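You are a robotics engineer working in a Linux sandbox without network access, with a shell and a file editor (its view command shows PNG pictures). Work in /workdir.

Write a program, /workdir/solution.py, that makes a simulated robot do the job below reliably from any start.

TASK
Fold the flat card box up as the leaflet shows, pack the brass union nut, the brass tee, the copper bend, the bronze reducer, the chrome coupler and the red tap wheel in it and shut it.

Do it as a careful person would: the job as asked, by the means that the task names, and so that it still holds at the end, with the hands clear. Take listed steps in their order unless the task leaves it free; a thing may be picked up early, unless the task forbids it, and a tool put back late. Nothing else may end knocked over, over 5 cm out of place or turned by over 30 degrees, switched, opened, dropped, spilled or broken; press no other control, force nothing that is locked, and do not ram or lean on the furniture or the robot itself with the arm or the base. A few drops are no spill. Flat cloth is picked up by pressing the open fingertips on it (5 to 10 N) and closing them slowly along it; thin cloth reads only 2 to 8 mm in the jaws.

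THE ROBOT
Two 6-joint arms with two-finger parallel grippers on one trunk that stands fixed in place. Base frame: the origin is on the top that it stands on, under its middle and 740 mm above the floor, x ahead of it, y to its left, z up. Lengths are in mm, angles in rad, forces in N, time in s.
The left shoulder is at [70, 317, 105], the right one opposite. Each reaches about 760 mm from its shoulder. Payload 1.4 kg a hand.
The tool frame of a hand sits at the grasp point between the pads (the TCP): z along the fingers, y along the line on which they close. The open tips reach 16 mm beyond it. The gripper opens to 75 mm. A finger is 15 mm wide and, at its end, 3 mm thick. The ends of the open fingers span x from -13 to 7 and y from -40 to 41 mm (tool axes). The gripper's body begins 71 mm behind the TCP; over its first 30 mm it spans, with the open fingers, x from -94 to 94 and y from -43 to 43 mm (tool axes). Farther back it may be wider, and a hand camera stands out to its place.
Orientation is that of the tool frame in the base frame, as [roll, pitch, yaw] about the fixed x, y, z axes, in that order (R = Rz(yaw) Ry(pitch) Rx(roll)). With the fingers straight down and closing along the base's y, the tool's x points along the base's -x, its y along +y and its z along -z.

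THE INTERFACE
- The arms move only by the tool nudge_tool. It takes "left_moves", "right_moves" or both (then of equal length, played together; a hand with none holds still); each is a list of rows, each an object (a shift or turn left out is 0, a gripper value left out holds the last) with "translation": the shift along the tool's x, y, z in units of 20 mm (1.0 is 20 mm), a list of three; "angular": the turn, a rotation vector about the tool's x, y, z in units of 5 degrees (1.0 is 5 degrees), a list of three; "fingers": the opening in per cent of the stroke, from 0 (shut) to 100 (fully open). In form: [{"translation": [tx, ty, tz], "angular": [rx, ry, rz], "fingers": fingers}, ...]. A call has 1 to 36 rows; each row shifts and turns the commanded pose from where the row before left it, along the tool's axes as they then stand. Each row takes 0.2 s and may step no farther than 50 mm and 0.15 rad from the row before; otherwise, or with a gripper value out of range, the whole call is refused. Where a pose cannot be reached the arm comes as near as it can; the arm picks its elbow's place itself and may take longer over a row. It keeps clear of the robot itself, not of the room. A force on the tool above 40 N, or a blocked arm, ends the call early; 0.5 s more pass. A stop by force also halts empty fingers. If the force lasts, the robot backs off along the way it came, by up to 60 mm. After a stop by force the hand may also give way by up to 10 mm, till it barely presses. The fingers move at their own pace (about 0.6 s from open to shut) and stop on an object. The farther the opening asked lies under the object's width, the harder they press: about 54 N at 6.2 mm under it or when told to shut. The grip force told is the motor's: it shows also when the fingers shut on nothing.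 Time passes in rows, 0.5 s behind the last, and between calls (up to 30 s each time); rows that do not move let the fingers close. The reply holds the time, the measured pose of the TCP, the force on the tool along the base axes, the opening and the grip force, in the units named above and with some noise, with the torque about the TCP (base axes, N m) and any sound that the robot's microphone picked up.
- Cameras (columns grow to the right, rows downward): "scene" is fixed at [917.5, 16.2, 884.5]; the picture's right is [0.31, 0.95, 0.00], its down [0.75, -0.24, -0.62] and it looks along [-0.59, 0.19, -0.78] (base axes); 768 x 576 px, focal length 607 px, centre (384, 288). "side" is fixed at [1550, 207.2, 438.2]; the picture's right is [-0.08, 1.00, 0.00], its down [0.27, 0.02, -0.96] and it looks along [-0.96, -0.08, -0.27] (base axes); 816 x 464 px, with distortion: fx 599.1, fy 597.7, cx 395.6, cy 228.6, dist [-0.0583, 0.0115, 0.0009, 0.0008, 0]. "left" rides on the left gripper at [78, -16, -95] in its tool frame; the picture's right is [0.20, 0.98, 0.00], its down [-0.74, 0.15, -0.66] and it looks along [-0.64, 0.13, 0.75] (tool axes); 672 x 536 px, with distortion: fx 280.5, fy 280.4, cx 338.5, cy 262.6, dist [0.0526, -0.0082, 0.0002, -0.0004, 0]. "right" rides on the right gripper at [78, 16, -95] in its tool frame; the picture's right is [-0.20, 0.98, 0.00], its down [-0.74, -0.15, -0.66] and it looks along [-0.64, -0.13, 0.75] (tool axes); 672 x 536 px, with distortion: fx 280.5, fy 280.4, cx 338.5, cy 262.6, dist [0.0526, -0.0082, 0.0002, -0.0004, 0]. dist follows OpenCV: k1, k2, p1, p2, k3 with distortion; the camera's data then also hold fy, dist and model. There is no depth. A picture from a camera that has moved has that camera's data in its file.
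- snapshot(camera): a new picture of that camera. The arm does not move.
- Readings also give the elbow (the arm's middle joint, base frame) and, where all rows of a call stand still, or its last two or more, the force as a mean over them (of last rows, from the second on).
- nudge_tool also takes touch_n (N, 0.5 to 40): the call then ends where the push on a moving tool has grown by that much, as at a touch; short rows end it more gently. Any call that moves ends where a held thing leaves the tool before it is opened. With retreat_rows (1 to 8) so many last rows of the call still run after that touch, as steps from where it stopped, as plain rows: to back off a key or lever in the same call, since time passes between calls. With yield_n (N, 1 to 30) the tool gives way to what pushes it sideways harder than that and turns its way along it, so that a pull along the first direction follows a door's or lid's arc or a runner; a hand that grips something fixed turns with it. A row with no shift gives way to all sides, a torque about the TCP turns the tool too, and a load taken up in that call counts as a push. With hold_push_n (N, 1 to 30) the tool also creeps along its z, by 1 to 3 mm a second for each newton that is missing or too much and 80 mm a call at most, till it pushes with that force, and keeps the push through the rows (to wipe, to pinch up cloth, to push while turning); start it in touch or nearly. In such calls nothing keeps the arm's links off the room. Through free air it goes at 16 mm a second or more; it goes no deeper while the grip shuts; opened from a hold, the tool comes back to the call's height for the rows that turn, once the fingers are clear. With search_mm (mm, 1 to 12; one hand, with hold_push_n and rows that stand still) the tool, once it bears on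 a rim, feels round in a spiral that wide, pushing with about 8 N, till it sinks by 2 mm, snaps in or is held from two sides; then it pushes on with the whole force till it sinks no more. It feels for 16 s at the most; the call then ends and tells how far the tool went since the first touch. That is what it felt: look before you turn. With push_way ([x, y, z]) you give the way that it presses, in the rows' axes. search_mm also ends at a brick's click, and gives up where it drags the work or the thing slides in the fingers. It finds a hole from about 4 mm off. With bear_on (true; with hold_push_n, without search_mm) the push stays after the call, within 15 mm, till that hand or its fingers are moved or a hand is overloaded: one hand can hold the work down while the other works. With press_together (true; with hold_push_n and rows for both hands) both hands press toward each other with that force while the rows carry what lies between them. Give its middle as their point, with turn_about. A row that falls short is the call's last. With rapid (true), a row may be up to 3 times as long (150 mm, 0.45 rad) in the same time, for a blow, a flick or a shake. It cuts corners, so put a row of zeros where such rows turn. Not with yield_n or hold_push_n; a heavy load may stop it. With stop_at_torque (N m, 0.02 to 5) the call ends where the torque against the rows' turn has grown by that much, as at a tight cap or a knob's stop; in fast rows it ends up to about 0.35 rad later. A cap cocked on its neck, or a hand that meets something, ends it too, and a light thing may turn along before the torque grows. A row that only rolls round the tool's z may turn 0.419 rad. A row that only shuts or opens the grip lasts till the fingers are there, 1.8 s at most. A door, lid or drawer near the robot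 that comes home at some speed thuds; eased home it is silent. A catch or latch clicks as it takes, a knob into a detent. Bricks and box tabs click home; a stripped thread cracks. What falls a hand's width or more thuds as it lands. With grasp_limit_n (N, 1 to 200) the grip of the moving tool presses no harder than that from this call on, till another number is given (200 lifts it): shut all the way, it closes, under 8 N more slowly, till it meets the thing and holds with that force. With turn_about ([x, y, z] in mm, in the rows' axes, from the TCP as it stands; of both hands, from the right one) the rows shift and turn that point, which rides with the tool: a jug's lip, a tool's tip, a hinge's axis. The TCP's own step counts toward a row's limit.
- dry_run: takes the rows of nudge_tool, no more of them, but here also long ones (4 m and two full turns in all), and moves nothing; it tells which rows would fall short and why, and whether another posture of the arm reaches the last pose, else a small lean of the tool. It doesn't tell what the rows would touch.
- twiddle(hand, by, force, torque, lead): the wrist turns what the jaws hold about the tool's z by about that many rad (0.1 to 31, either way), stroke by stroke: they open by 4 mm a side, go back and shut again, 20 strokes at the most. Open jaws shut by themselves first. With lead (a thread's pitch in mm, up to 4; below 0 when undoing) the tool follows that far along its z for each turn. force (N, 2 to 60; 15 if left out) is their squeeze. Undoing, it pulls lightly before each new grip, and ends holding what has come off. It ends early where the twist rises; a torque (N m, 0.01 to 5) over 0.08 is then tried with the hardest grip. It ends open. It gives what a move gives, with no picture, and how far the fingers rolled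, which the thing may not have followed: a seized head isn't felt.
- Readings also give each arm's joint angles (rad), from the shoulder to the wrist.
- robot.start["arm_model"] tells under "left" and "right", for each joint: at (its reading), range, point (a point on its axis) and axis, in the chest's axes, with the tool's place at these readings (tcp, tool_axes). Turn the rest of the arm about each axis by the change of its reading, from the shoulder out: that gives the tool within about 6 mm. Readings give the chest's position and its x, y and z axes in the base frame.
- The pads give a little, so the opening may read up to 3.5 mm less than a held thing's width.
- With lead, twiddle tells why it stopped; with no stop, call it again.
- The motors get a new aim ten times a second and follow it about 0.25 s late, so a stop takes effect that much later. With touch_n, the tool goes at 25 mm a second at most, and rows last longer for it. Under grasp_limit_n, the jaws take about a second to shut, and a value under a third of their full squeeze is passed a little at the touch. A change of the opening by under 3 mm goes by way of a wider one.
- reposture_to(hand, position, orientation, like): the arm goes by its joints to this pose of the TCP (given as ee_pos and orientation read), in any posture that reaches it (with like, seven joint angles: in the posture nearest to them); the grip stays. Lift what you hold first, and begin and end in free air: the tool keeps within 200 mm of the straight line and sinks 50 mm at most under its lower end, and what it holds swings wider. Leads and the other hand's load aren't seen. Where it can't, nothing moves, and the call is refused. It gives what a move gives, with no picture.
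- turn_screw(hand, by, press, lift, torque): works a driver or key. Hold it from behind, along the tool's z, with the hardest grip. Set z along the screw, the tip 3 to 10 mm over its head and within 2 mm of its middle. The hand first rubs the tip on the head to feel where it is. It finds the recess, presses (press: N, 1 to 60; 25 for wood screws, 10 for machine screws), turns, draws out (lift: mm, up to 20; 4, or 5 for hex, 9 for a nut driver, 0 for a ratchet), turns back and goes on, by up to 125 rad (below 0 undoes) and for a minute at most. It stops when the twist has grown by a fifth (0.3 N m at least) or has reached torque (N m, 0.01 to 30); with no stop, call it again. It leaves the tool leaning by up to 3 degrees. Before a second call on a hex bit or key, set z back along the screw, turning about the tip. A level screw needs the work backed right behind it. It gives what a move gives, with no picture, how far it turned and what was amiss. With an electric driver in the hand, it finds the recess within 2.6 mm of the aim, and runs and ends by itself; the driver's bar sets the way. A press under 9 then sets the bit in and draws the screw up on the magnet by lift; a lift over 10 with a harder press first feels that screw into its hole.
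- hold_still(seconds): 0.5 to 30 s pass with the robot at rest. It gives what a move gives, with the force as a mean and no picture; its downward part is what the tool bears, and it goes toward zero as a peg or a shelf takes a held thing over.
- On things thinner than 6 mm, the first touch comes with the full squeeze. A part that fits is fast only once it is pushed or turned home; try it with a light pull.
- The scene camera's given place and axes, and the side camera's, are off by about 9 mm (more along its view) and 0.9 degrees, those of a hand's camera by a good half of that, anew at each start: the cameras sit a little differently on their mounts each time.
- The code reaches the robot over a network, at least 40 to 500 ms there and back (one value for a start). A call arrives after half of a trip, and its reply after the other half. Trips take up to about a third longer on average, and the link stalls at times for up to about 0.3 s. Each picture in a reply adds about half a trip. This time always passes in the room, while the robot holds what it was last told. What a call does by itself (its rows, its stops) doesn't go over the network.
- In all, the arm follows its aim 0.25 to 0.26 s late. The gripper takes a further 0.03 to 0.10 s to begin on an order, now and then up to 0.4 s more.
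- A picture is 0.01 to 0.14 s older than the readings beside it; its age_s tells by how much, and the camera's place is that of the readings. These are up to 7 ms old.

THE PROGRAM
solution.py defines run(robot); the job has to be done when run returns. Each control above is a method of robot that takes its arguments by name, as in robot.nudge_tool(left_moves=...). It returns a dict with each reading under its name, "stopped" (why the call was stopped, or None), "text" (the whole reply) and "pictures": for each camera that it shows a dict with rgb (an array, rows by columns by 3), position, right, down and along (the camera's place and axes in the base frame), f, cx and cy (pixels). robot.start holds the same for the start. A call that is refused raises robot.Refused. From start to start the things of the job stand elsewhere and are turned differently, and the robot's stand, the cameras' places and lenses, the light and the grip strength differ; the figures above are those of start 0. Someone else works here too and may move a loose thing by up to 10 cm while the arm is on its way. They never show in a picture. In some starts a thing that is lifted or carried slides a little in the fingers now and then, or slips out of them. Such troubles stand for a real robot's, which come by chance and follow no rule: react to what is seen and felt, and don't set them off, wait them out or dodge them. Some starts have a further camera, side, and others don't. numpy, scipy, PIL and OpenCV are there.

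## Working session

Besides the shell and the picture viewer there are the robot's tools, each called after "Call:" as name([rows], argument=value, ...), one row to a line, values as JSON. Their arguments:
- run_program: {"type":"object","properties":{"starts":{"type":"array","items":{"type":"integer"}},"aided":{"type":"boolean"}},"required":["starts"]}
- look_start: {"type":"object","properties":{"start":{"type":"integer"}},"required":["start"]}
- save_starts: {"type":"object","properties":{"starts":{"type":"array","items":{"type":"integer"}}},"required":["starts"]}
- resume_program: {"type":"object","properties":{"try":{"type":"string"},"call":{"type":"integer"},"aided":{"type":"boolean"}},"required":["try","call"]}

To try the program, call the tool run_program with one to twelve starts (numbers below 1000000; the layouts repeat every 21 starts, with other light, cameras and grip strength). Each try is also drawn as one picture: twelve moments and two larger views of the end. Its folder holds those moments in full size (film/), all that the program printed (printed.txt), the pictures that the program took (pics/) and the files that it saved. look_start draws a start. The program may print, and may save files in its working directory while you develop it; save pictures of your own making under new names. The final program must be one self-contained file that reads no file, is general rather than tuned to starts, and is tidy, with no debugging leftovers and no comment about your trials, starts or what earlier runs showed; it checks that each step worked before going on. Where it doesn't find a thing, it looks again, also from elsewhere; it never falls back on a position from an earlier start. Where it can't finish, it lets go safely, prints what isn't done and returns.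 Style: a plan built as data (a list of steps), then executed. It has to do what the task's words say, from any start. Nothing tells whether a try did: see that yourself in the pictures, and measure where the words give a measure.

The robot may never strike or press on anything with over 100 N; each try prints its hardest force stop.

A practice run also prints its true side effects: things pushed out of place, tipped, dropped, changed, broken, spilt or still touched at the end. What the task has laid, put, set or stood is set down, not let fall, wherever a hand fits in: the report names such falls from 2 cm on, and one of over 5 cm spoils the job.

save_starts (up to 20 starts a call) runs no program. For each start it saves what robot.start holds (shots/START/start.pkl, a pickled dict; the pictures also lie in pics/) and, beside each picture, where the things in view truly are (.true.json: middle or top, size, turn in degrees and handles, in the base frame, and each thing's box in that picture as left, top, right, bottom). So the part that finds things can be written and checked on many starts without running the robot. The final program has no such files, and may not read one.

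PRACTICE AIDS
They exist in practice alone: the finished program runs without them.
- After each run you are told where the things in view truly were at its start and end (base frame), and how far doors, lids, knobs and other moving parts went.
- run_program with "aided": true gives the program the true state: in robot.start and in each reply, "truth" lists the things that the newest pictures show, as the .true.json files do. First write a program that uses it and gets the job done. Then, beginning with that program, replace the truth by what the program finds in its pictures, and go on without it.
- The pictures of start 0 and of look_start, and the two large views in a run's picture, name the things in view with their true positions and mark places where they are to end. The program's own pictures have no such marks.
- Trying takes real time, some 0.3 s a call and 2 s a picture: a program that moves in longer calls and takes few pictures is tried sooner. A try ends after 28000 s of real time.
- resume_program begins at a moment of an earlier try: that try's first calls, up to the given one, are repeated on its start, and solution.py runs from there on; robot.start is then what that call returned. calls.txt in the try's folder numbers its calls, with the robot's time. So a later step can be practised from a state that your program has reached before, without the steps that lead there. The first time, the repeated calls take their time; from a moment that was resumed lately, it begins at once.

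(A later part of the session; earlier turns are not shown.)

Call:
run_program(starts=[5009,5010,5011,5012,5013,5014,5015,5016,5017])

```text
start 5009: the program ran to its end; ended at 854 s after 489 calls; force stops 0; side effects: none; picture: runs/095_start5009/film.png
truly, at the start (base frame, mm): flat card box middle [245.0, 71.0, 2.0], turned 38.0 degrees; brass union nut middle [503.0, 412.0, 12.0], turned -74.0 degrees; flat card box inside top [243.0, 72.0, 3.0], turned 38.0 degrees; brass tee middle [518.0, 352.0, 14.0], turned -74.0 degrees; copper bend middle [538.0, 285.0, 13.0], turned -75.0 degrees; bronze reducer middle [570.0, 431.0, 14.0], turned -74.0 degrees; chrome coupler middle [587.0, 371.0, 14.0], turned -74.0 degrees; red tap wheel middle [604.0, 311.0, 13.0], turned -74.0 degrees; pink t-shirt middle [316.0, 493.0, 32.0], its own corners (two of the hem, then the upper outer ends) [[379.0, 426.0, 2.0], [313.0, 468.0, 1.0], [384.0, 569.0, 1.0], [317.0, 393.0, 3.0]], the middle of its top edge [299.0, 590.0, 2.0], 17% lying open; flat card box inner wall middle [332.0, -43.0, 2.0], turned to 0.0 degrees (shut 90.0, open 0.0); flat card box wall top middle [317.0, -22.0, 2.0], turned to -0.0 degrees (shut 90.0, open 0.0); flat card box left front ear middle [208.0, -77.0, 2.0], turned to -0.0 degrees (shut 90.0, open 0.0); flat card box front wall middle [301.0, -2.0, 2.0], turned to -0.0 degrees (shut 90.0, open 0.0); flat card box right lid wing middle [220.0, 280.0, 2.0], turned to 0.0 degrees (shut 90.0, open 0.0); flat card box lid flap middle [85.0, 276.0, 2.0], turned to 0.0 degrees (shut 90.0, open 0.0); flat card box right front ear middle [396.0, 69.0, 2.0], turned to -0.0 degrees (shut 90.0, open 0.0)
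truly, at the end (base frame, mm): flat card box middle [260.0, -7.0, 2.0], turned 1.0 degrees; brass union nut middle [206.0, 14.0, 11.0], turned 152.0 degrees; flat card box inside top [260.0, -5.0, 3.0], turned 1.0 degrees; brass tee middle [255.0, 13.0, 13.0], turned -177.0 degrees; copper bend middle [309.0, 22.0, 12.0], turned 179.0 degrees; bronze reducer middle [207.0, -23.0, 13.0], turned 177.0 degrees; chrome coupler middle [258.0, -26.0, 13.0], turned -179.0 degrees; red tap wheel middle [309.0, -29.0, 12.0], turned -163.0 degrees; pink t-shirt middle [316.0, 493.0, 32.0], its own corners (two of the hem, then the upper outer ends) [[379.0, 426.0, 2.0], [313.0, 468.0, 1.0], [384.0, 569.0, 1.0], [317.0, 393.0, 3.0]], the middle of its top edge [299.0, 590.0, 2.0], 17% lying open; fittings tray middle [560.0, 356.0, 6.0], turned -74.0 degrees; flat card box right back ear middle [329.0, 60.0, 24.0], turned to 92.0 degrees (shut 90.0, open 0.0); flat card box back wall middle [258.0, 63.0, 24.0], turned to 87.7 degrees (shut 90.0, open 0.0); flat card box wall top middle [262.0, -73.0, 47.0], turned to 86.7 degrees (shut 90.0, open 0.0); flat card box right front ear middle [330.0, -71.0, 24.0], turned to 89.6 degrees (shut 90.0, open 0.0); flat card box front wall middle [262.0, -76.0, 24.0], turned to 89.4 degrees (shut 90.0, open 0.0); flat card box inner wall middle [261.0, -69.0, 25.0], turned to 92.4 degrees (shut 90.0, open 0.0)
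truly, parts that move: flat card box inner wall turns from 90 (shut) to 0 (open) degrees: 0 at the start, 0 to 108.2 on the way, 92.4 at the end; flat card box wall top turns from 90 (shut) to 0 (open) degrees: -0 at the start, -0 to 97.8 on the way, 86.7 at the end; flat card box left front ear turns from 90 (shut) to 0 (open) degrees: -0 at the start, -5.2 to 148 on the way, 89.6 at the end; flat card box front wall turns from 90 (shut) to 0 (open) degrees: -0 at the start, -0.4 to 92.2 on the way, 89.4 at the end; flat card box right lid wing turns from 90 (shut) to 0 (open) degrees: 0 at the start, 0 to 168.5 on the way, 94.7 at the end; flat card box lid flap turns from 90 (shut) to 0 (open) degrees: 0 at the start, 0 to 104.2 on the way, 84.5 at the end; flat card box right front ear turns from 90 (shut) to 0 (open) degrees: -0 at the start, -2.6 to 150 on the way, 89.6 at the end; flat card box left side turns from 90 (shut) to 0 (open) degrees: 0 at the start, 0 to 137 on the way, 89.1 at the end
The box is folded, packed and shut.

start 5010: the program ran to its end; ended at 931 s after 510 calls; force stops 0; side effects: none; picture: runs/095_start5010/film.png
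truly, at the start (base frame, mm): flat card box middle [245.0, 79.0, 2.0], turned 12.0 degrees; brass union nut middle [471.0, 332.0, 12.0], turned -20.0 degrees; flat card box inside top [245.0, 81.0, 3.0], turned 12.0 degrees; brass tee middle [529.0, 310.0, 14.0], turned -20.0 degrees; copper bend middle [596.0, 287.0, 13.0], turned -20.0 degrees; bronze reducer middle [495.0, 398.0, 14.0], turned -20.0 degrees; chrome coupler middle [554.0, 377.0, 14.0], turned -20.0 degrees; red tap wheel middle [612.0, 356.0, 13.0], turned -20.0 degrees; pink t-shirt middle [312.0, 496.0, 31.0], its own corners (two of the hem, then the upper outer ends) [[379.0, 426.0, 2.0], [313.0, 468.0, 1.0], [385.0, 569.0, 1.0], [317.0, 393.0, 3.0]], the middle of its top edge [300.0, 590.0, 2.0], 18% lying open; flat card box inner wall middle [276.0, -61.0, 2.0], turned to 0.0 degrees (shut 90.0, open 0.0); flat card box wall top middle [271.0, -36.0, 2.0], turned to -0.0 degrees (shut 90.0, open 0.0); flat card box lid flap middle [190.0, 333.0, 2.0], turned to 0.0 degrees (shut 90.0, open 0.0); flat card box right front ear middle [382.0, 12.0, 2.0], turned to -0.0 degrees (shut 90.0, open 0.0); flat card box front wall middle [265.0, -11.0, 2.0], turned to -0.0 degrees (shut 90.0, open 0.0); flat card box left front ear middle [149.0, -39.0, 2.0], turned to -0.0 degrees (shut 90.0, open 0.0); flat card box right lid wing middle [313.0, 279.0, 2.0], turned to 0.0 degrees (shut 90.0, open 0.0)
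truly, at the end (base frame, mm): flat card box middle [257.0, -6.0, 2.0], turned 1.0 degrees; brass union nut middle [205.0, 20.0, 11.0], turned -148.0 degrees; flat card box inside top [257.0, -4.0, 3.0], turned 1.0 degrees; brass tee middle [255.0, 24.0, 13.0], turned -90.0 degrees; copper bend middle [306.0, 15.0, 12.0], turned -89.0 degrees; bronze reducer middle [204.0, -27.0, 13.0], turned -137.0 degrees; chrome coupler middle [255.0, -32.0, 13.0], turned -89.0 degrees; red tap wheel middle [307.0, -22.0, 12.0], turned -133.0 degrees; pink t-shirt middle [312.0, 496.0, 31.0], its own corners (two of the hem, then the upper outer ends) [[379.0, 426.0, 2.0], [313.0, 468.0, 1.0], [385.0, 569.0, 1.0], [317.0, 393.0, 3.0]], the middle of its top edge [300.0, 590.0, 2.0], 18% lying open; fittings tray middle [548.0, 333.0, 6.0], turned -19.0 degrees; flat card box right back ear middle [327.0, 61.0, 24.0], turned to 90.4 degrees (shut 90.0, open 0.0); flat card box right front ear middle [327.0, -71.0, 24.0], turned to 89.6 degrees (shut 90.0, open 0.0); flat card box wall top middle [259.0, -72.0, 47.0], turned to 87.2 degrees (shut 90.0, open 0.0); flat card box back wall middle [256.0, 64.0, 24.0], turned to 87.5 degrees (shut 90.0, open 0.0); flat card box front wall middle [259.0, -75.0, 24.0], turned to 89.3 degrees (shut 90.0, open 0.0); flat card box inner wall middle [259.0, -68.0, 25.0], turned to 91.9 degrees (shut 90.0, open 0.0)
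truly, parts that move: flat card box inner wall turns from 90 (shut) to 0 (open) degrees: 0 at the start, 0 to 109 on the way, 91.9 at the end; flat card box wall top turns from 90 (shut) to 0 (open) degrees: -0 at the start, -0 to 98.3 on the way, 87.2 at the end; flat card box lid flap turns from 90 (shut) to 0 (open) degrees: 0 at the start, 0 to 104.1 on the way, 84.3 at the end; flat card box right front ear turns from 90 (shut) to 0 (open) degrees: -0 at the start, -5.3 to 151.7 on the way, 89.6 at the end; flat card box front wall turns from 90 (shut) to 0 (open) degrees: -0 at the start, -0.6 to 92.3 on the way, 89.3 at the end; flat card box left front ear turns from 90 (shut) to 0 (open) degrees: -0 at the start, -0.1 to 149.1 on the way, 89.6 at the end; flat card box right lid wing turns from 90 (shut) to 0 (open) degrees: 0 at the start, 0 to 169.2 on the way, 95.1 at the end; flat card box right side turns from 90 (shut) to 0 (open) degrees: 0 at the start, 0 to 137 on the way, 89.2 at the end
Trouble in the step 'raise the left side': the right hand is stuck.
The box is folded, packed and shut.

start 5011: the program ran to its end; ended at 1035 s after 493 calls; force stops 0; side effects: none; picture: runs/095_start5011/film.png
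truly, at the start (base frame, mm): flat card box middle [194.0, 74.0, 2.0], turned 33.0 degrees; brass union nut middle [387.0, 200.0, 12.0], turned -41.0 degrees; flat card box inside top [193.0, 75.0, 3.0], turned 33.0 degrees; brass tee middle [432.0, 158.0, 14.0], turned -41.0 degrees; copper bend middle [486.0, 113.0, 13.0], turned -41.0 degrees; bronze reducer middle [433.0, 253.0, 14.0], turned -41.0 degrees; chrome coupler middle [479.0, 212.0, 14.0], turned -41.0 degrees; red tap wheel middle [526.0, 171.0, 13.0], turned -41.0 degrees; fittings tray middle [458.0, 188.0, 6.0], turned -41.0 degrees; flat card box right back ear middle [243.0, 215.0, 2.0], turned to 0.0 degrees (shut 90.0, open 0.0); pink t-shirt middle [326.0, 487.0, 35.0], its own corners (two of the hem, then the upper outer ends) [[380.0, 427.0, 2.0], [313.0, 468.0, 1.0], [384.0, 568.0, 1.0], [317.0, 393.0, 3.0]], the middle of its top edge [298.0, 589.0, 2.0], 17% lying open; flat card box right side middle [294.0, 139.0, 2.0], turned to 0.0 degrees (shut 90.0, open 0.0); flat card box right lid wing middle [185.0, 285.0, 2.0], turned to 0.0 degrees (shut 90.0, open 0.0); flat card box right front ear middle [346.0, 61.0, 2.0], turned to -0.0 degrees (shut 90.0, open 0.0); flat card box inner wall middle [273.0, -46.0, 2.0], turned to 0.0 degrees (shut 90.0, open 0.0); flat card box back wall middle [144.0, 150.0, 2.0], turned to -0.0 degrees (shut 90.0, open 0.0)
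truly, at the end (base frame, mm): flat card box middle [261.0, -6.0, 2.0], turned 1.0 degrees; brass union nut middle [207.0, 9.0, 11.0], turned -148.0 degrees; flat card box inside top [261.0, -4.0, 3.0], turned 1.0 degrees; brass tee middle [257.0, 21.0, 13.0], turned -92.0 degrees; copper bend middle [309.0, 17.0, 12.0], turned -91.0 degrees; bronze reducer middle [209.0, -28.0, 13.0], turned -149.0 degrees; chrome coupler middle [261.0, -30.0, 13.0], turned -91.0 degrees; red tap wheel middle [312.0, -28.0, 12.0], turned -132.0 degrees; pink t-shirt middle [326.0, 487.0, 35.0], its own corners (two of the hem, then the upper outer ends) [[380.0, 427.0, 2.0], [313.0, 468.0, 1.0], [384.0, 568.0, 1.0], [317.0, 393.0, 3.0]], the middle of its top edge [298.0, 589.0, 2.0], 17% lying open; fittings tray middle [458.0, 188.0, 6.0], turned -42.0 degrees; flat card box right back ear middle [330.0, 61.0, 24.0], turned to 90.7 degrees (shut 90.0, open 0.0); flat card box back wall middle [259.0, 64.0, 24.0], turned to 87.7 degrees (shut 90.0, open 0.0); flat card box wall top middle [262.0, -72.0, 47.0], turned to 87.7 degrees (shut 90.0, open 0.0); flat card box right front ear middle [330.0, -70.0, 24.0], turned to 89.6 degrees (shut 90.0, open 0.0); flat card box front wall middle [262.0, -75.0, 24.0], turned to 89.3 degrees (shut 90.0, open 0.0); flat card box inner wall middle [262.0, -68.0, 25.0], turned to 91.3 degrees (shut 90.0, open 0.0)
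truly, parts that move: flat card box right back ear turns from 90 (shut) to 0 (open) degrees: 0 at the start, -0.8 to 172 on the way, 90.7 at the end; flat card box right side turns from 90 (shut) to 0 (open) degrees: 0 at the start, 0 to 136.9 on the way, 89.2 at the end; flat card box right lid wing turns from 90 (shut) to 0 (open) degrees: 0 at the start, 0 to 168.4 on the way, 95.9 at the end; flat card box right front ear turns from 90 (shut) to 0 (open) degrees: -0 at the start, -5.2 to 152.5 on the way, 89.6 at the end; flat card box inner wall turns from 90 (shut) to 0 (open) degrees: 0 at the start, 0 to 109.7 on the way, 91.3 at the end; flat card box back wall turns from 90 (shut) to 0 (open) degrees: -0 at the start, -1.4 to 90.9 on the way, 87.7 at the end; flat card box wall top turns from 90 (shut) to 0 (open) degrees: -0 at the start, -0 to 98.3 on the way, 87.7 at the end; flat card box lid turns from 90 (shut) to 0 (open) degrees: -0 at the start, -1.9 to 95.2 on the way, 95.2 at the end
The box is folded, packed and shut.

start 5012: the program ran to its end; ended at 891 s after 492 calls; force stops 0; side effects: none; picture: runs/095_start5012/film.png
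truly, at the start (base frame, mm): flat card box middle [202.0, 58.0, 2.0], turned 33.0 degrees; brass union nut middle [416.0, 238.0, 12.0], turned -37.0 degrees; flat card box inside top [201.0, 60.0, 3.0], turned 33.0 degrees; brass tee middle [465.0, 200.0, 14.0], turned -37.0 degrees; copper bend middle [521.0, 159.0, 13.0], turned -37.0 degrees; bronze reducer middle [459.0, 294.0, 14.0], turned -37.0 degrees; chrome coupler middle [508.0, 257.0, 14.0], turned -37.0 degrees; red tap wheel middle [557.0, 219.0, 13.0], turned -37.0 degrees; fittings tray middle [489.0, 231.0, 6.0], turned -37.0 degrees; flat card box right back ear middle [253.0, 199.0, 2.0], turned to 0.0 degrees (shut 90.0, open 0.0); pink t-shirt middle [326.0, 487.0, 35.0], its own corners (two of the hem, then the upper outer ends) [[380.0, 427.0, 2.0], [313.0, 468.0, 1.0], [384.0, 568.0, 1.0], [317.0, 393.0, 3.0]], the middle of its top edge [298.0, 589.0, 2.0], 17% lying open; flat card box right side middle [303.0, 122.0, 2.0], turned to 0.0 degrees (shut 90.0, open 0.0); flat card box right lid wing middle [196.0, 269.0, 2.0], turned to 0.0 degrees (shut 90.0, open 0.0); flat card box right front ear middle [353.0, 43.0, 2.0], turned to -0.0 degrees (shut 90.0, open 0.0); flat card box inner wall middle [279.0, -62.0, 2.0], turned to 0.0 degrees (shut 90.0, open 0.0); flat card box wall top middle [266.0, -41.0, 2.0], turned to -0.0 degrees (shut 90.0, open 0.0)
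truly, at the end (base frame, mm): flat card box middle [265.0, 2.0, 2.0], turned 1.0 degrees; brass union nut middle [211.0, 20.0, 11.0], turned -146.0 degrees; flat card box inside top [265.0, 3.0, 3.0], turned 1.0 degrees; brass tee middle [262.0, 29.0, 13.0], turned -89.0 degrees; copper bend middle [314.0, 22.0, 12.0], turned -87.0 degrees; bronze reducer middle [212.0, -17.0, 13.0], turned -135.0 degrees; chrome coupler middle [262.0, -19.0, 13.0], turned -93.0 degrees; red tap wheel middle [314.0, -19.0, 12.0], turned -133.0 degrees; pink t-shirt middle [326.0, 487.0, 35.0], its own corners (two of the hem, then the upper outer ends) [[380.0, 427.0, 2.0], [313.0, 468.0, 1.0], [384.0, 568.0, 1.0], [317.0, 393.0, 3.0]], the middle of its top edge [298.0, 589.0, 2.0], 17% lying open; fittings tray middle [489.0, 227.0, 6.0], turned -38.0 degrees; flat card box right back ear middle [335.0, 69.0, 24.0], turned to 90.5 degrees (shut 90.0, open 0.0); flat card box back wall middle [264.0, 72.0, 24.0], turned to 87.5 degrees (shut 90.0, open 0.0); flat card box right front ear middle [335.0, -62.0, 24.0], turned to 89.6 degrees (shut 90.0, open 0.0); flat card box wall top middle [267.0, -64.0, 47.0], turned to 87.4 degrees (shut 90.0, open 0.0); flat card box front wall middle [267.0, -68.0, 24.0], turned to 89.3 degrees (shut 90.0, open 0.0); flat card box inner wall middle [267.0, -60.0, 25.0], turned to 91.7 degrees (shut 90.0, open 0.0)
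truly, parts that move: flat card box right back ear turns from 90 (shut) to 0 (open) degrees: 0 at the start, -0.9 to 170.7 on the way, 90.5 at the end; flat card box right side turns from 90 (shut) to 0 (open) degrees: 0 at the start, 0 to 136.6 on the way, 89.2 at the end; flat card box right lid wing turns from 90 (shut) to 0 (open) degrees: 0 at the start, 0 to 169.1 on the way, 95.3 at the end; flat card box right front ear turns from 90 (shut) to 0 (open) degrees: -0 at the start, -4.6 to 147.3 on the way, 89.6 at the end; flat card box inner wall turns from 90 (shut) to 0 (open) degrees: 0 at the start, 0 to 109.5 on the way, 91.7 at the end; flat card box wall top turns from 90 (shut) to 0 (open) degrees: -0 at the start, -0 to 98.8 on the way, 87.4 at the end; flat card box front wall turns from 90 (shut) to 0 (open) degrees: -0 at the start, -0.4 to 91.7 on the way, 89.3 at the end; flat card box lid turns from 90 (shut) to 0 (open) degrees: -0 at the start, -1.4 to 95.4 on the way, 95.4 at the end
The box is folded, packed and shut.

start 5013: the program ran to its end; ended at 873 s after 489 calls; force stops 0; side effects: none; picture: runs/095_start5013/film.png
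truly, at the start (base frame, mm): flat card box middle [251.0, 98.0, 2.0], turned 67.0 degrees; brass union nut middle [539.0, 238.0, 12.0], turned 32.0 degrees; flat card box inside top [249.0, 98.0, 3.0], turned 67.0 degrees; brass tee middle [592.0, 269.0, 14.0], turned 32.0 degrees; copper bend middle [651.0, 308.0, 13.0], turned 32.0 degrees; bronze reducer middle [502.0, 297.0, 14.0], turned 32.0 degrees; chrome coupler middle [554.0, 330.0, 14.0], turned 32.0 degrees; red tap wheel middle [606.0, 363.0, 13.0], turned 32.0 degrees; pink t-shirt middle [320.0, 492.0, 33.0], its own corners (two of the hem, then the upper outer ends) [[380.0, 426.0, 2.0], [313.0, 468.0, 1.0], [384.0, 569.0, 1.0], [317.0, 393.0, 3.0]], the middle of its top edge [299.0, 590.0, 2.0], 18% lying open; flat card box right lid wing middle [126.0, 268.0, 2.0], turned to 0.0 degrees (shut 90.0, open 0.0); flat card box left front ear middle [292.0, -49.0, 2.0], turned to -0.0 degrees (shut 90.0, open 0.0); flat card box right back ear middle [212.0, 242.0, 2.0], turned to 0.0 degrees (shut 90.0, open 0.0); flat card box inner wall middle [383.0, 42.0, 2.0], turned to 0.0 degrees (shut 90.0, open 0.0); flat card box left side middle [205.0, -12.0, 2.0], turned to 0.0 degrees (shut 90.0, open 0.0); flat card box right side middle [297.0, 208.0, 2.0], turned to 0.0 degrees (shut 90.0, open 0.0); flat card box wall top middle [359.0, 52.0, 2.0], turned to -0.0 degrees (shut 90.0, open 0.0)
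truly, at the end (base frame, mm): flat card box middle [268.0, 4.0, 2.0], turned 1.0 degrees; brass union nut middle [213.0, 26.0, 11.0], turned -72.0 degrees; flat card box inside top [268.0, 5.0, 3.0], turned 1.0 degrees; brass tee middle [267.0, 33.0, 13.0], turned -90.0 degrees; copper bend middle [317.0, 26.0, 12.0], turned -90.0 degrees; bronze reducer middle [214.0, -22.0, 13.0], turned -83.0 degrees; chrome coupler middle [263.0, -21.0, 13.0], turned -90.0 degrees; red tap wheel middle [318.0, -21.0, 12.0], turned -69.0 degrees; pink t-shirt middle [320.0, 492.0, 33.0], its own corners (two of the hem, then the upper outer ends) [[380.0, 426.0, 2.0], [313.0, 468.0, 1.0], [384.0, 569.0, 1.0], [317.0, 393.0, 3.0]], the middle of its top edge [299.0, 590.0, 2.0], 18% lying open; fittings tray middle [571.0, 304.0, 6.0], turned 32.0 degrees; flat card box right back ear middle [338.0, 69.0, 24.0], turned to 93.9 degrees (shut 90.0, open 0.0); flat card box back wall middle [266.0, 74.0, 24.0], turned to 87.9 degrees (shut 90.0, open 0.0); flat card box right front ear middle [337.0, -61.0, 24.0], turned to 89.6 degrees (shut 90.0, open 0.0); flat card box wall top middle [269.0, -62.0, 47.0], turned to 90.9 degrees (shut 90.0, open 0.0); flat card box front wall middle [269.0, -66.0, 24.0], turned to 89.4 degrees (shut 90.0, open 0.0); flat card box inner wall middle [269.0, -59.0, 24.0], turned to 89.5 degrees (shut 90.0, open 0.0)
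truly, parts that move: flat card box right lid wing turns from 90 (shut) to 0 (open) degrees: 0 at the start, 0 to 168.6 on the way, 94.7 at the end; flat card box left front ear turns from 90 (shut) to 0 (open) degrees: -0 at the start, -6.4 to 148 on the way, 89.6 at the end; flat card box right back ear turns from 90 (shut) to 0 (open) degrees: 0 at the start, -1.1 to 172 on the way, 93.9 at the end; flat card box inner wall turns from 90 (shut) to 0 (open) degrees: 0 at the start, 0 to 108.8 on the way, 89.5 at the end; flat card box left side turns from 90 (shut) to 0 (open) degrees: 0 at the start, 0 to 137.5 on the way, 89.3 at the end; flat card box right side turns from 90 (shut) to 0 (open) degrees: 0 at the start, 0 to 134.8 on the way, 89.3 at the end; flat card box wall top turns from 90 (shut) to 0 (open) degrees: -0 at the start, -0 to 97.6 on the way, 90.9 at the end; flat card box front wall turns from 90 (shut) to 0 (open) degrees: -0 at the start, -0.4 to 91.7 on the way, 89.4 at the end
The box is folded, packed and shut.

start 5014: the program ran to its end; ended at 800 s after 486 calls; force stops 0; side effects: none; picture: runs/095_start5014/film.png
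truly, at the start (base frame, mm): flat card box middle [208.0, 77.0, 2.0], turned 23.0 degrees; brass union nut middle [444.0, 263.0, 12.0], turned 3.0 degrees; flat card box inside top [207.0, 78.0, 3.0], turned 23.0 degrees; brass tee middle [506.0, 265.0, 14.0], turned 3.0 degrees; copper bend middle [576.0, 271.0, 13.0], turned 3.0 degrees; bronze reducer middle [440.0, 333.0, 14.0], turned 3.0 degrees; chrome coupler middle [502.0, 337.0, 14.0], turned 3.0 degrees; red tap wheel middle [564.0, 340.0, 13.0], turned 3.0 degrees; fittings tray middle [504.0, 305.0, 6.0], turned 3.0 degrees; flat card box right back ear middle [283.0, 207.0, 2.0], turned to 0.0 degrees (shut 90.0, open 0.0); flat card box right lid wing middle [239.0, 286.0, 2.0], turned to 0.0 degrees (shut 90.0, open 0.0); pink t-shirt middle [326.0, 487.0, 35.0], its own corners (two of the hem, then the upper outer ends) [[380.0, 427.0, 2.0], [313.0, 468.0, 1.0], [384.0, 568.0, 1.0], [317.0, 393.0, 3.0]], the middle of its top edge [298.0, 589.0, 2.0], 17% lying open; flat card box right side middle [318.0, 122.0, 2.0], turned to 0.0 degrees (shut 90.0, open 0.0); flat card box back wall middle [172.0, 162.0, 2.0], turned to -0.0 degrees (shut 90.0, open 0.0); flat card box lid middle [139.0, 241.0, 2.0], turned to -0.0 degrees (shut 90.0, open 0.0); flat card box right front ear middle [354.0, 35.0, 2.0], turned to -0.0 degrees (shut 90.0, open 0.0)
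truly, at the end (base frame, mm): flat card box middle [259.0, -7.0, 2.0], turned 1.0 degrees; brass union nut middle [205.0, 12.0, 11.0], turned -85.0 degrees; flat card box inside top [258.0, -5.0, 3.0], turned 1.0 degrees; brass tee middle [256.0, 20.0, 13.0], turned -88.0 degrees; copper bend middle [307.0, 16.0, 12.0], turned -87.0 degrees; bronze reducer middle [204.0, -26.0, 13.0], turned -88.0 degrees; chrome coupler middle [258.0, -36.0, 13.0], turned -88.0 degrees; red tap wheel middle [307.0, -29.0, 12.0], turned -104.0 degrees; pink t-shirt middle [326.0, 487.0, 35.0], its own corners (two of the hem, then the upper outer ends) [[380.0, 427.0, 2.0], [313.0, 468.0, 1.0], [384.0, 568.0, 1.0], [317.0, 393.0, 3.0]], the middle of its top edge [298.0, 589.0, 2.0], 17% lying open; fittings tray middle [510.0, 292.0, 6.0], turned 4.0 degrees; flat card box right back ear middle [328.0, 58.0, 24.0], turned to 94.2 degrees (shut 90.0, open 0.0); flat card box back wall middle [257.0, 63.0, 24.0], turned to 88.0 degrees (shut 90.0, open 0.0); flat card box wall top middle [260.0, -73.0, 47.0], turned to 86.9 degrees (shut 90.0, open 0.0); flat card box right front ear middle [328.0, -72.0, 24.0], turned to 89.6 degrees (shut 90.0, open 0.0); flat card box front wall middle [260.0, -76.0, 24.0], turned to 89.4 degrees (shut 90.0, open 0.0); flat card box inner wall middle [260.0, -69.0, 25.0], turned to 92.2 degrees (shut 90.0, open 0.0)
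truly, parts that move: flat card box right back ear turns from 90 (shut) to 0 (open) degrees: 0 at the start, -1.2 to 172 on the way, 94.2 at the end; flat card box right lid wing turns from 90 (shut) to 0 (open) degrees: 0 at the start, 0 to 169.7 on the way, 94.9 at the end; flat card box right side turns from 90 (shut) to 0 (open) degrees: 0 at the start, 0 to 135.7 on the way, 89.2 at the end; flat card box back wall turns from 90 (shut) to 0 (open) degrees: -0 at the start, -4.7 to 90.8 on the way, 88 at the end; flat card box lid turns from 90 (shut) to 0 (open) degrees: -0 at the start, -0.6 to 95 on the way, 95 at the end; flat card box right front ear turns from 90 (shut) to 0 (open) degrees: -0 at the start, -2.6 to 148.6 on the way, 89.6 at the end; flat card box inner wall turns from 90 (shut) to 0 (open) degrees: 0 at the start, 0 to 107.6 on the way, 92.2 at the end; flat card box wall top turns from 90 (shut) to 0 (open) degrees: -0 at the start, -0 to 98.1 on the way, 86.9 at the end
The box is folded, packed and shut.

start 5015: the program ran to its end; ended at 872 s after 485 calls; force stops 0; side effects: none; picture: runs/095_start5015/film.png
truly, at the start (base frame, mm): flat card box middle [188.0, 17.0, 2.0], turned 52.0 degrees; brass union nut middle [513.0, 264.0, 12.0], turned 176.0 degrees; flat card box inside top [187.0, 18.0, 3.0], turned 52.0 degrees; brass tee middle [451.0, 270.0, 14.0], turned 176.0 degrees; copper bend middle [381.0, 274.0, 13.0], turned 176.0 degrees; bronze reducer middle [507.0, 194.0, 14.0], turned 176.0 degrees; chrome coupler middle [445.0, 199.0, 14.0], turned 176.0 degrees; red tap wheel middle [384.0, 204.0, 13.0], turned 176.0 degrees; fittings tray middle [448.0, 231.0, 6.0], turned 176.0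 degrees; pink t-shirt middle [255.0, 416.0, 35.0], its own corners (two of the hem, then the upper outer ends) [[309.0, 356.0, 2.0], [243.0, 397.0, 1.0], [313.0, 498.0, 1.0], [247.0, 322.0, 3.0]], the middle of its top edge [228.0, 519.0, 2.0], 17% lying open; flat card box right side middle [262.0, 110.0, 2.0], turned to 0.0 degrees (shut 90.0, open 0.0); flat card box inner wall middle [300.0, -72.0, 2.0], turned to 0.0 degrees (shut 90.0, open 0.0); flat card box right back ear middle [191.0, 167.0, 2.0], turned to 0.0 degrees (shut 90.0, open 0.0); flat card box right front ear middle [336.0, 52.0, 2.0], turned to -0.0 degrees (shut 90.0, open 0.0); flat card box left front ear middle [188.0, -135.0, 2.0], turned to -0.0 degrees (shut 90.0, open 0.0); flat card box wall top middle [280.0, -56.0, 2.0], turned to -0.0 degrees (shut 90.0, open 0.0)
truly, at the end (base frame, mm): flat card box middle [264.0, 7.0, 2.0], turned 1.0 degrees; brass union nut middle [210.0, 29.0, 11.0], turned 73.0 degrees; flat card box inside top [264.0, 8.0, 3.0], turned 1.0 degrees; brass tee middle [262.0, 34.0, 13.0], turned 91.0 degrees; copper bend middle [316.0, 35.0, 12.0], turned 92.0 degrees; bronze reducer middle [210.0, -18.0, 13.0], turned 91.0 degrees; chrome coupler middle [263.0, -18.0, 13.0], turned 90.0 degrees; red tap wheel middle [314.0, -15.0, 12.0], turned 97.0 degrees; pink t-shirt middle [255.0, 416.0, 35.0], its own corners (two of the hem, then the upper outer ends) [[309.0, 356.0, 2.0], [243.0, 397.0, 1.0], [313.0, 498.0, 1.0], [247.0, 322.0, 3.0]], the middle of its top edge [228.0, 519.0, 2.0], 17% lying open; fittings tray middle [448.0, 226.0, 6.0], turned 176.0 degrees; flat card box right back ear middle [334.0, 73.0, 24.0], turned to 90.8 degrees (shut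 90.0, open 0.0); flat card box back wall middle [263.0, 77.0, 24.0], turned to 87.5 degrees (shut 90.0, open 0.0); flat card box left back ear middle [192.0, 71.0, 24.0], turned to 90.6 degrees (shut 90.0, open 0.0); flat card box wall top middle [265.0, -59.0, 47.0], turned to 87.6 degrees (shut 90.0, open 0.0); flat card box right front ear middle [333.0, -58.0, 24.0], turned to 89.6 degrees (shut 90.0, open 0.0); flat card box right lid wing middle [354.0, 13.0, 26.0], turned to 95.3 degrees (shut 90.0, open 0.0)
truly, parts that move: flat card box right side turns from 90 (shut) to 0 (open) degrees: 0 at the start, 0 to 134.7 on the way, 89.2 at the end; flat card box inner wall turns from 90 (shut) to 0 (open) degrees: 0 at the start, 0 to 110.2 on the way, 91.5 at the end; flat card box right back ear turns from 90 (shut) to 0 (open) degrees: 0 at the start, -1 to 172 on the way, 90.8 at the end; flat card box right front ear turns from 90 (shut) to 0 (open) degrees: -0 at the start, -1 to 150.4 on the way, 89.6 at the end; flat card box left front ear turns from 90 (shut) to 0 (open) degrees: -0 at the start, -8.7 to 149.3 on the way, 89.6 at the end; flat card box wall top turns from 90 (shut) to 0 (open) degrees: -0 at the start, -0 to 97.9 on the way, 87.6 at the end; flat card box front wall turns from 90 (shut) to 0 (open) degrees: -0 at the start, -0.6 to 91.8 on the way, 89.3 at the end; flat card box right lid wing turns from 90 (shut) to 0 (open) degrees: 0 at the start, 0 to 169.5 on the way, 95.3 at the end
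The box is folded, packed and shut.

start 5016: the program ran to its end; ended at 827 s after 504 calls; force stops 0; side effects: none; picture: runs/095_start5016/film.png
truly, at the start (base frame, mm): flat card box middle [220.0, 119.0, 2.0], turned 37.0 degrees; brass union nut middle [555.0, 228.0, 12.0], turned 120.0 degrees; flat card box inside top [219.0, 120.0, 3.0], turned 37.0 degrees; brass tee middle [525.0, 283.0, 14.0], turned 120.0 degrees; copper bend middle [489.0, 343.0, 13.0], turned 120.0 degrees; bronze reducer middle [494.0, 193.0, 14.0], turned 120.0 degrees; chrome coupler middle [463.0, 247.0, 14.0], turned 120.0 degrees; red tap wheel middle [432.0, 301.0, 13.0], turned 120.0 degrees; fittings tray middle [491.0, 263.0, 6.0], turned 120.0 degrees; flat card box right side middle [316.0, 190.0, 2.0], turned to 0.0 degrees (shut 90.0, open 0.0); flat card box right back ear middle [261.0, 263.0, 2.0], turned to 0.0 degrees (shut 90.0, open 0.0); flat card box right front ear middle [372.0, 114.0, 2.0], turned to -0.0 degrees (shut 90.0, open 0.0); flat card box right lid wing middle [199.0, 329.0, 2.0], turned to 0.0 degrees (shut 90.0, open 0.0); pink t-shirt middle [361.0, 522.0, 35.0], its own corners (two of the hem, then the upper outer ends) [[415.0, 462.0, 2.0], [349.0, 503.0, 1.0], [419.0, 604.0, 1.0], [353.0, 428.0, 3.0]], the middle of its top edge [334.0, 625.0, 2.0], 17% lying open; flat card box back wall middle [165.0, 193.0, 2.0], turned to -0.0 degrees (shut 90.0, open 0.0); flat card box front wall middle [275.0, 45.0, 2.0], turned to -0.0 degrees (shut 90.0, open 0.0)
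truly, at the end (base frame, mm): flat card box middle [260.0, -4.0, 2.0], turned 2.0 degrees; brass union nut middle [206.0, 12.0, 11.0], turned 27.0 degrees; flat card box inside top [260.0, -2.0, 3.0], turned 2.0 degrees; brass tee middle [254.0, 29.0, 13.0], turned 1.0 degrees; copper bend middle [311.0, 28.0, 12.0], turned 93.0 degrees; bronze reducer middle [207.0, -26.0, 13.0], turned 32.0 degrees; chrome coupler middle [257.0, -25.0, 13.0], turned 92.0 degrees; red tap wheel middle [310.0, -26.0, 12.0], turned 15.0 degrees; pink t-shirt middle [361.0, 522.0, 35.0], its own corners (two of the hem, then the upper outer ends) [[415.0, 462.0, 2.0], [349.0, 503.0, 1.0], [419.0, 604.0, 1.0], [353.0, 428.0, 3.0]], the middle of its top edge [334.0, 625.0, 2.0], 17% lying open; fittings tray middle [493.0, 259.0, 6.0], turned 120.0 degrees; flat card box right back ear middle [329.0, 61.0, 24.0], turned to 96.8 degrees (shut 90.0, open 0.0); flat card box right front ear middle [329.0, -68.0, 24.0], turned to 89.6 degrees (shut 90.0, open 0.0); flat card box wall top middle [262.0, -70.0, 47.0], turned to 88.0 degrees (shut 90.0, open 0.0); flat card box back wall middle [258.0, 66.0, 24.0], turned to 88.5 degrees (shut 90.0, open 0.0); flat card box front wall middle [262.0, -73.0, 24.0], turned to 89.3 degrees (shut 90.0, open 0.0); flat card box inner wall middle [261.0, -66.0, 25.0], turned to 91.1 degrees (shut 90.0, open 0.0)
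truly, parts that move: flat card box right side turns from 90 (shut) to 0 (open) degrees: 0 at the start, 0 to 134.7 on the way, 89.2 at the end; flat card box right back ear turns from 90 (shut) to 0 (open) degrees: 0 at the start, -1 to 172 on the way, 96.8 at the end; flat card box right front ear turns from 90 (shut) to 0 (open) degrees: -0 at the start, -1 to 152.4 on the way, 89.6 at the end; flat card box right lid wing turns from 90 (shut) to 0 (open) degrees: 0 at the start, 0 to 167.4 on the way, 93.8 at the end; flat card box back wall turns from 90 (shut) to 0 (open) degrees: -0 at the start, -1.8 to 91 on the way, 88.5 at the end; flat card box front wall turns from 90 (shut) to 0 (open) degrees: -0 at the start, -1.1 to 91.6 on the way, 89.3 at the end; flat card box inner wall turns from 90 (shut) to 0 (open) degrees: 0 at the start, 0 to 108.9 on the way, 91.1 at the end; flat card box lid turns from 90 (shut) to 0 (open) degrees: -0 at the start, -0.7 to 94.5 on the way, 94.5 at the end
Trouble in the step 'pack the copper bend': the copper bend is not between the jaws.
The box is folded, packed and shut.

start 5017: the program ran to its end; ended at 855 s after 495 calls; force stops 0; side effects: none; picture: runs/095_start5017/film.png
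truly, at the start (base frame, mm): flat card box middle [216.0, 87.0, 2.0], turned 30.0 degrees; brass union nut middle [535.0, 282.0, 12.0], turned 57.0 degrees; flat card box inside top [215.0, 89.0, 3.0], turned 30.0 degrees; brass tee middle [570.0, 333.0, 14.0], turned 57.0 degrees; copper bend middle [607.0, 393.0, 13.0], turned 57.0 degrees; bronze reducer middle [476.0, 320.0, 14.0], turned 57.0 degrees; chrome coupler middle [510.0, 372.0, 14.0], turned 57.0 degrees; red tap wheel middle [543.0, 424.0, 13.0], turned 57.0 degrees; pink t-shirt middle [324.0, 489.0, 34.0], its own corners (two of the hem, then the upper outer ends) [[380.0, 427.0, 2.0], [313.0, 468.0, 1.0], [384.0, 568.0, 1.0], [317.0, 393.0, 3.0]], the middle of its top edge [298.0, 589.0, 2.0], 17% lying open; flat card box inner wall middle [288.0, -36.0, 2.0], turned to 0.0 degrees (shut 90.0, open 0.0); flat card box wall top middle [276.0, -14.0, 2.0], turned to -0.0 degrees (shut 90.0, open 0.0); flat card box right lid wing middle [218.0, 298.0, 2.0], turned to 0.0 degrees (shut 90.0, open 0.0); flat card box lid flap middle [84.0, 312.0, 2.0], turned to 0.0 degrees (shut 90.0, open 0.0); flat card box front wall middle [262.0, 8.0, 2.0], turned to -0.0 degrees (shut 90.0, open 0.0); flat card box left front ear middle [161.0, -54.0, 2.0], turned to -0.0 degrees (shut 90.0, open 0.0); flat card box right front ear middle [366.0, 66.0, 2.0], turned to -0.0 degrees (shut 90.0, open 0.0)
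truly, at the end (base frame, mm): flat card box middle [267.0, 8.0, 2.0], turned -1.0 degrees; brass union nut middle [215.0, 34.0, 11.0], turned -46.0 degrees; flat card box inside top [267.0, 10.0, 3.0], turned -1.0 degrees; brass tee middle [266.0, 40.0, 13.0], turned -1.0 degrees; copper bend middle [318.0, 40.0, 12.0], turned -4.0 degrees; bronze reducer middle [214.0, -9.0, 13.0], turned -46.0 degrees; chrome coupler middle [265.0, -18.0, 13.0], turned -94.0 degrees; red tap wheel middle [317.0, -15.0, 12.0], turned -60.0 degrees; pink t-shirt middle [324.0, 489.0, 34.0], its own corners (two of the hem, then the upper outer ends) [[380.0, 427.0, 2.0], [313.0, 468.0, 1.0], [384.0, 568.0, 1.0], [317.0, 393.0, 3.0]], the middle of its top edge [298.0, 589.0, 2.0], 17% lying open; fittings tray middle [537.0, 353.0, 6.0], turned 57.0 degrees; flat card box right back ear middle [339.0, 73.0, 24.0], turned to 90.5 degrees (shut 90.0, open 0.0); flat card box back wall middle [268.0, 78.0, 24.0], turned to 87.6 degrees (shut 90.0, open 0.0); flat card box left back ear middle [197.0, 75.0, 24.0], turned to 90.8 degrees (shut 90.0, open 0.0); flat card box right front ear middle [334.0, -58.0, 24.0], turned to 89.6 degrees (shut 90.0, open 0.0); flat card box wall top middle [266.0, -58.0, 47.0], turned to 87.8 degrees (shut 90.0, open 0.0); flat card box front wall middle [266.0, -61.0, 24.0], turned to 89.3 degrees (shut 90.0, open 0.0)
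truly, parts that move: flat card box inner wall turns from 90 (shut) to 0 (open) degrees: 0 at the start, 0 to 110.4 on the way, 91.3 at the end; flat card box wall top turns from 90 (shut) to 0 (open) degrees: -0 at the start, -0 to 98.7 on the way, 87.8 at the end; flat card box right lid wing turns from 90 (shut) to 0 (open) degrees: 0 at the start, 0 to 169.1 on the way, 95.2 at the end; flat card box lid flap turns from 90 (shut) to 0 (open) degrees: 0 at the start, 0 to 104.5 on the way, 84.4 at the end; flat card box front wall turns from 90 (shut) to 0 (open) degrees: -0 at the start, -0.9 to 91.8 on the way, 89.3 at the end; flat card box left front ear turns from 90 (shut) to 0 (open) degrees: -0 at the start, -5.9 to 147.3 on the way, 89.6 at the end; flat card box right front ear turns from 90 (shut) to 0 (open) degrees: -0 at the start, -2 to 146 on the way, 89.6 at the end; flat card box right back ear turns from 90 (shut) to 0 (open) degrees: 0 at the start, -1.3 to 171.8 on the way, 90.5 at the end
The box is folded, packed and shut.
```

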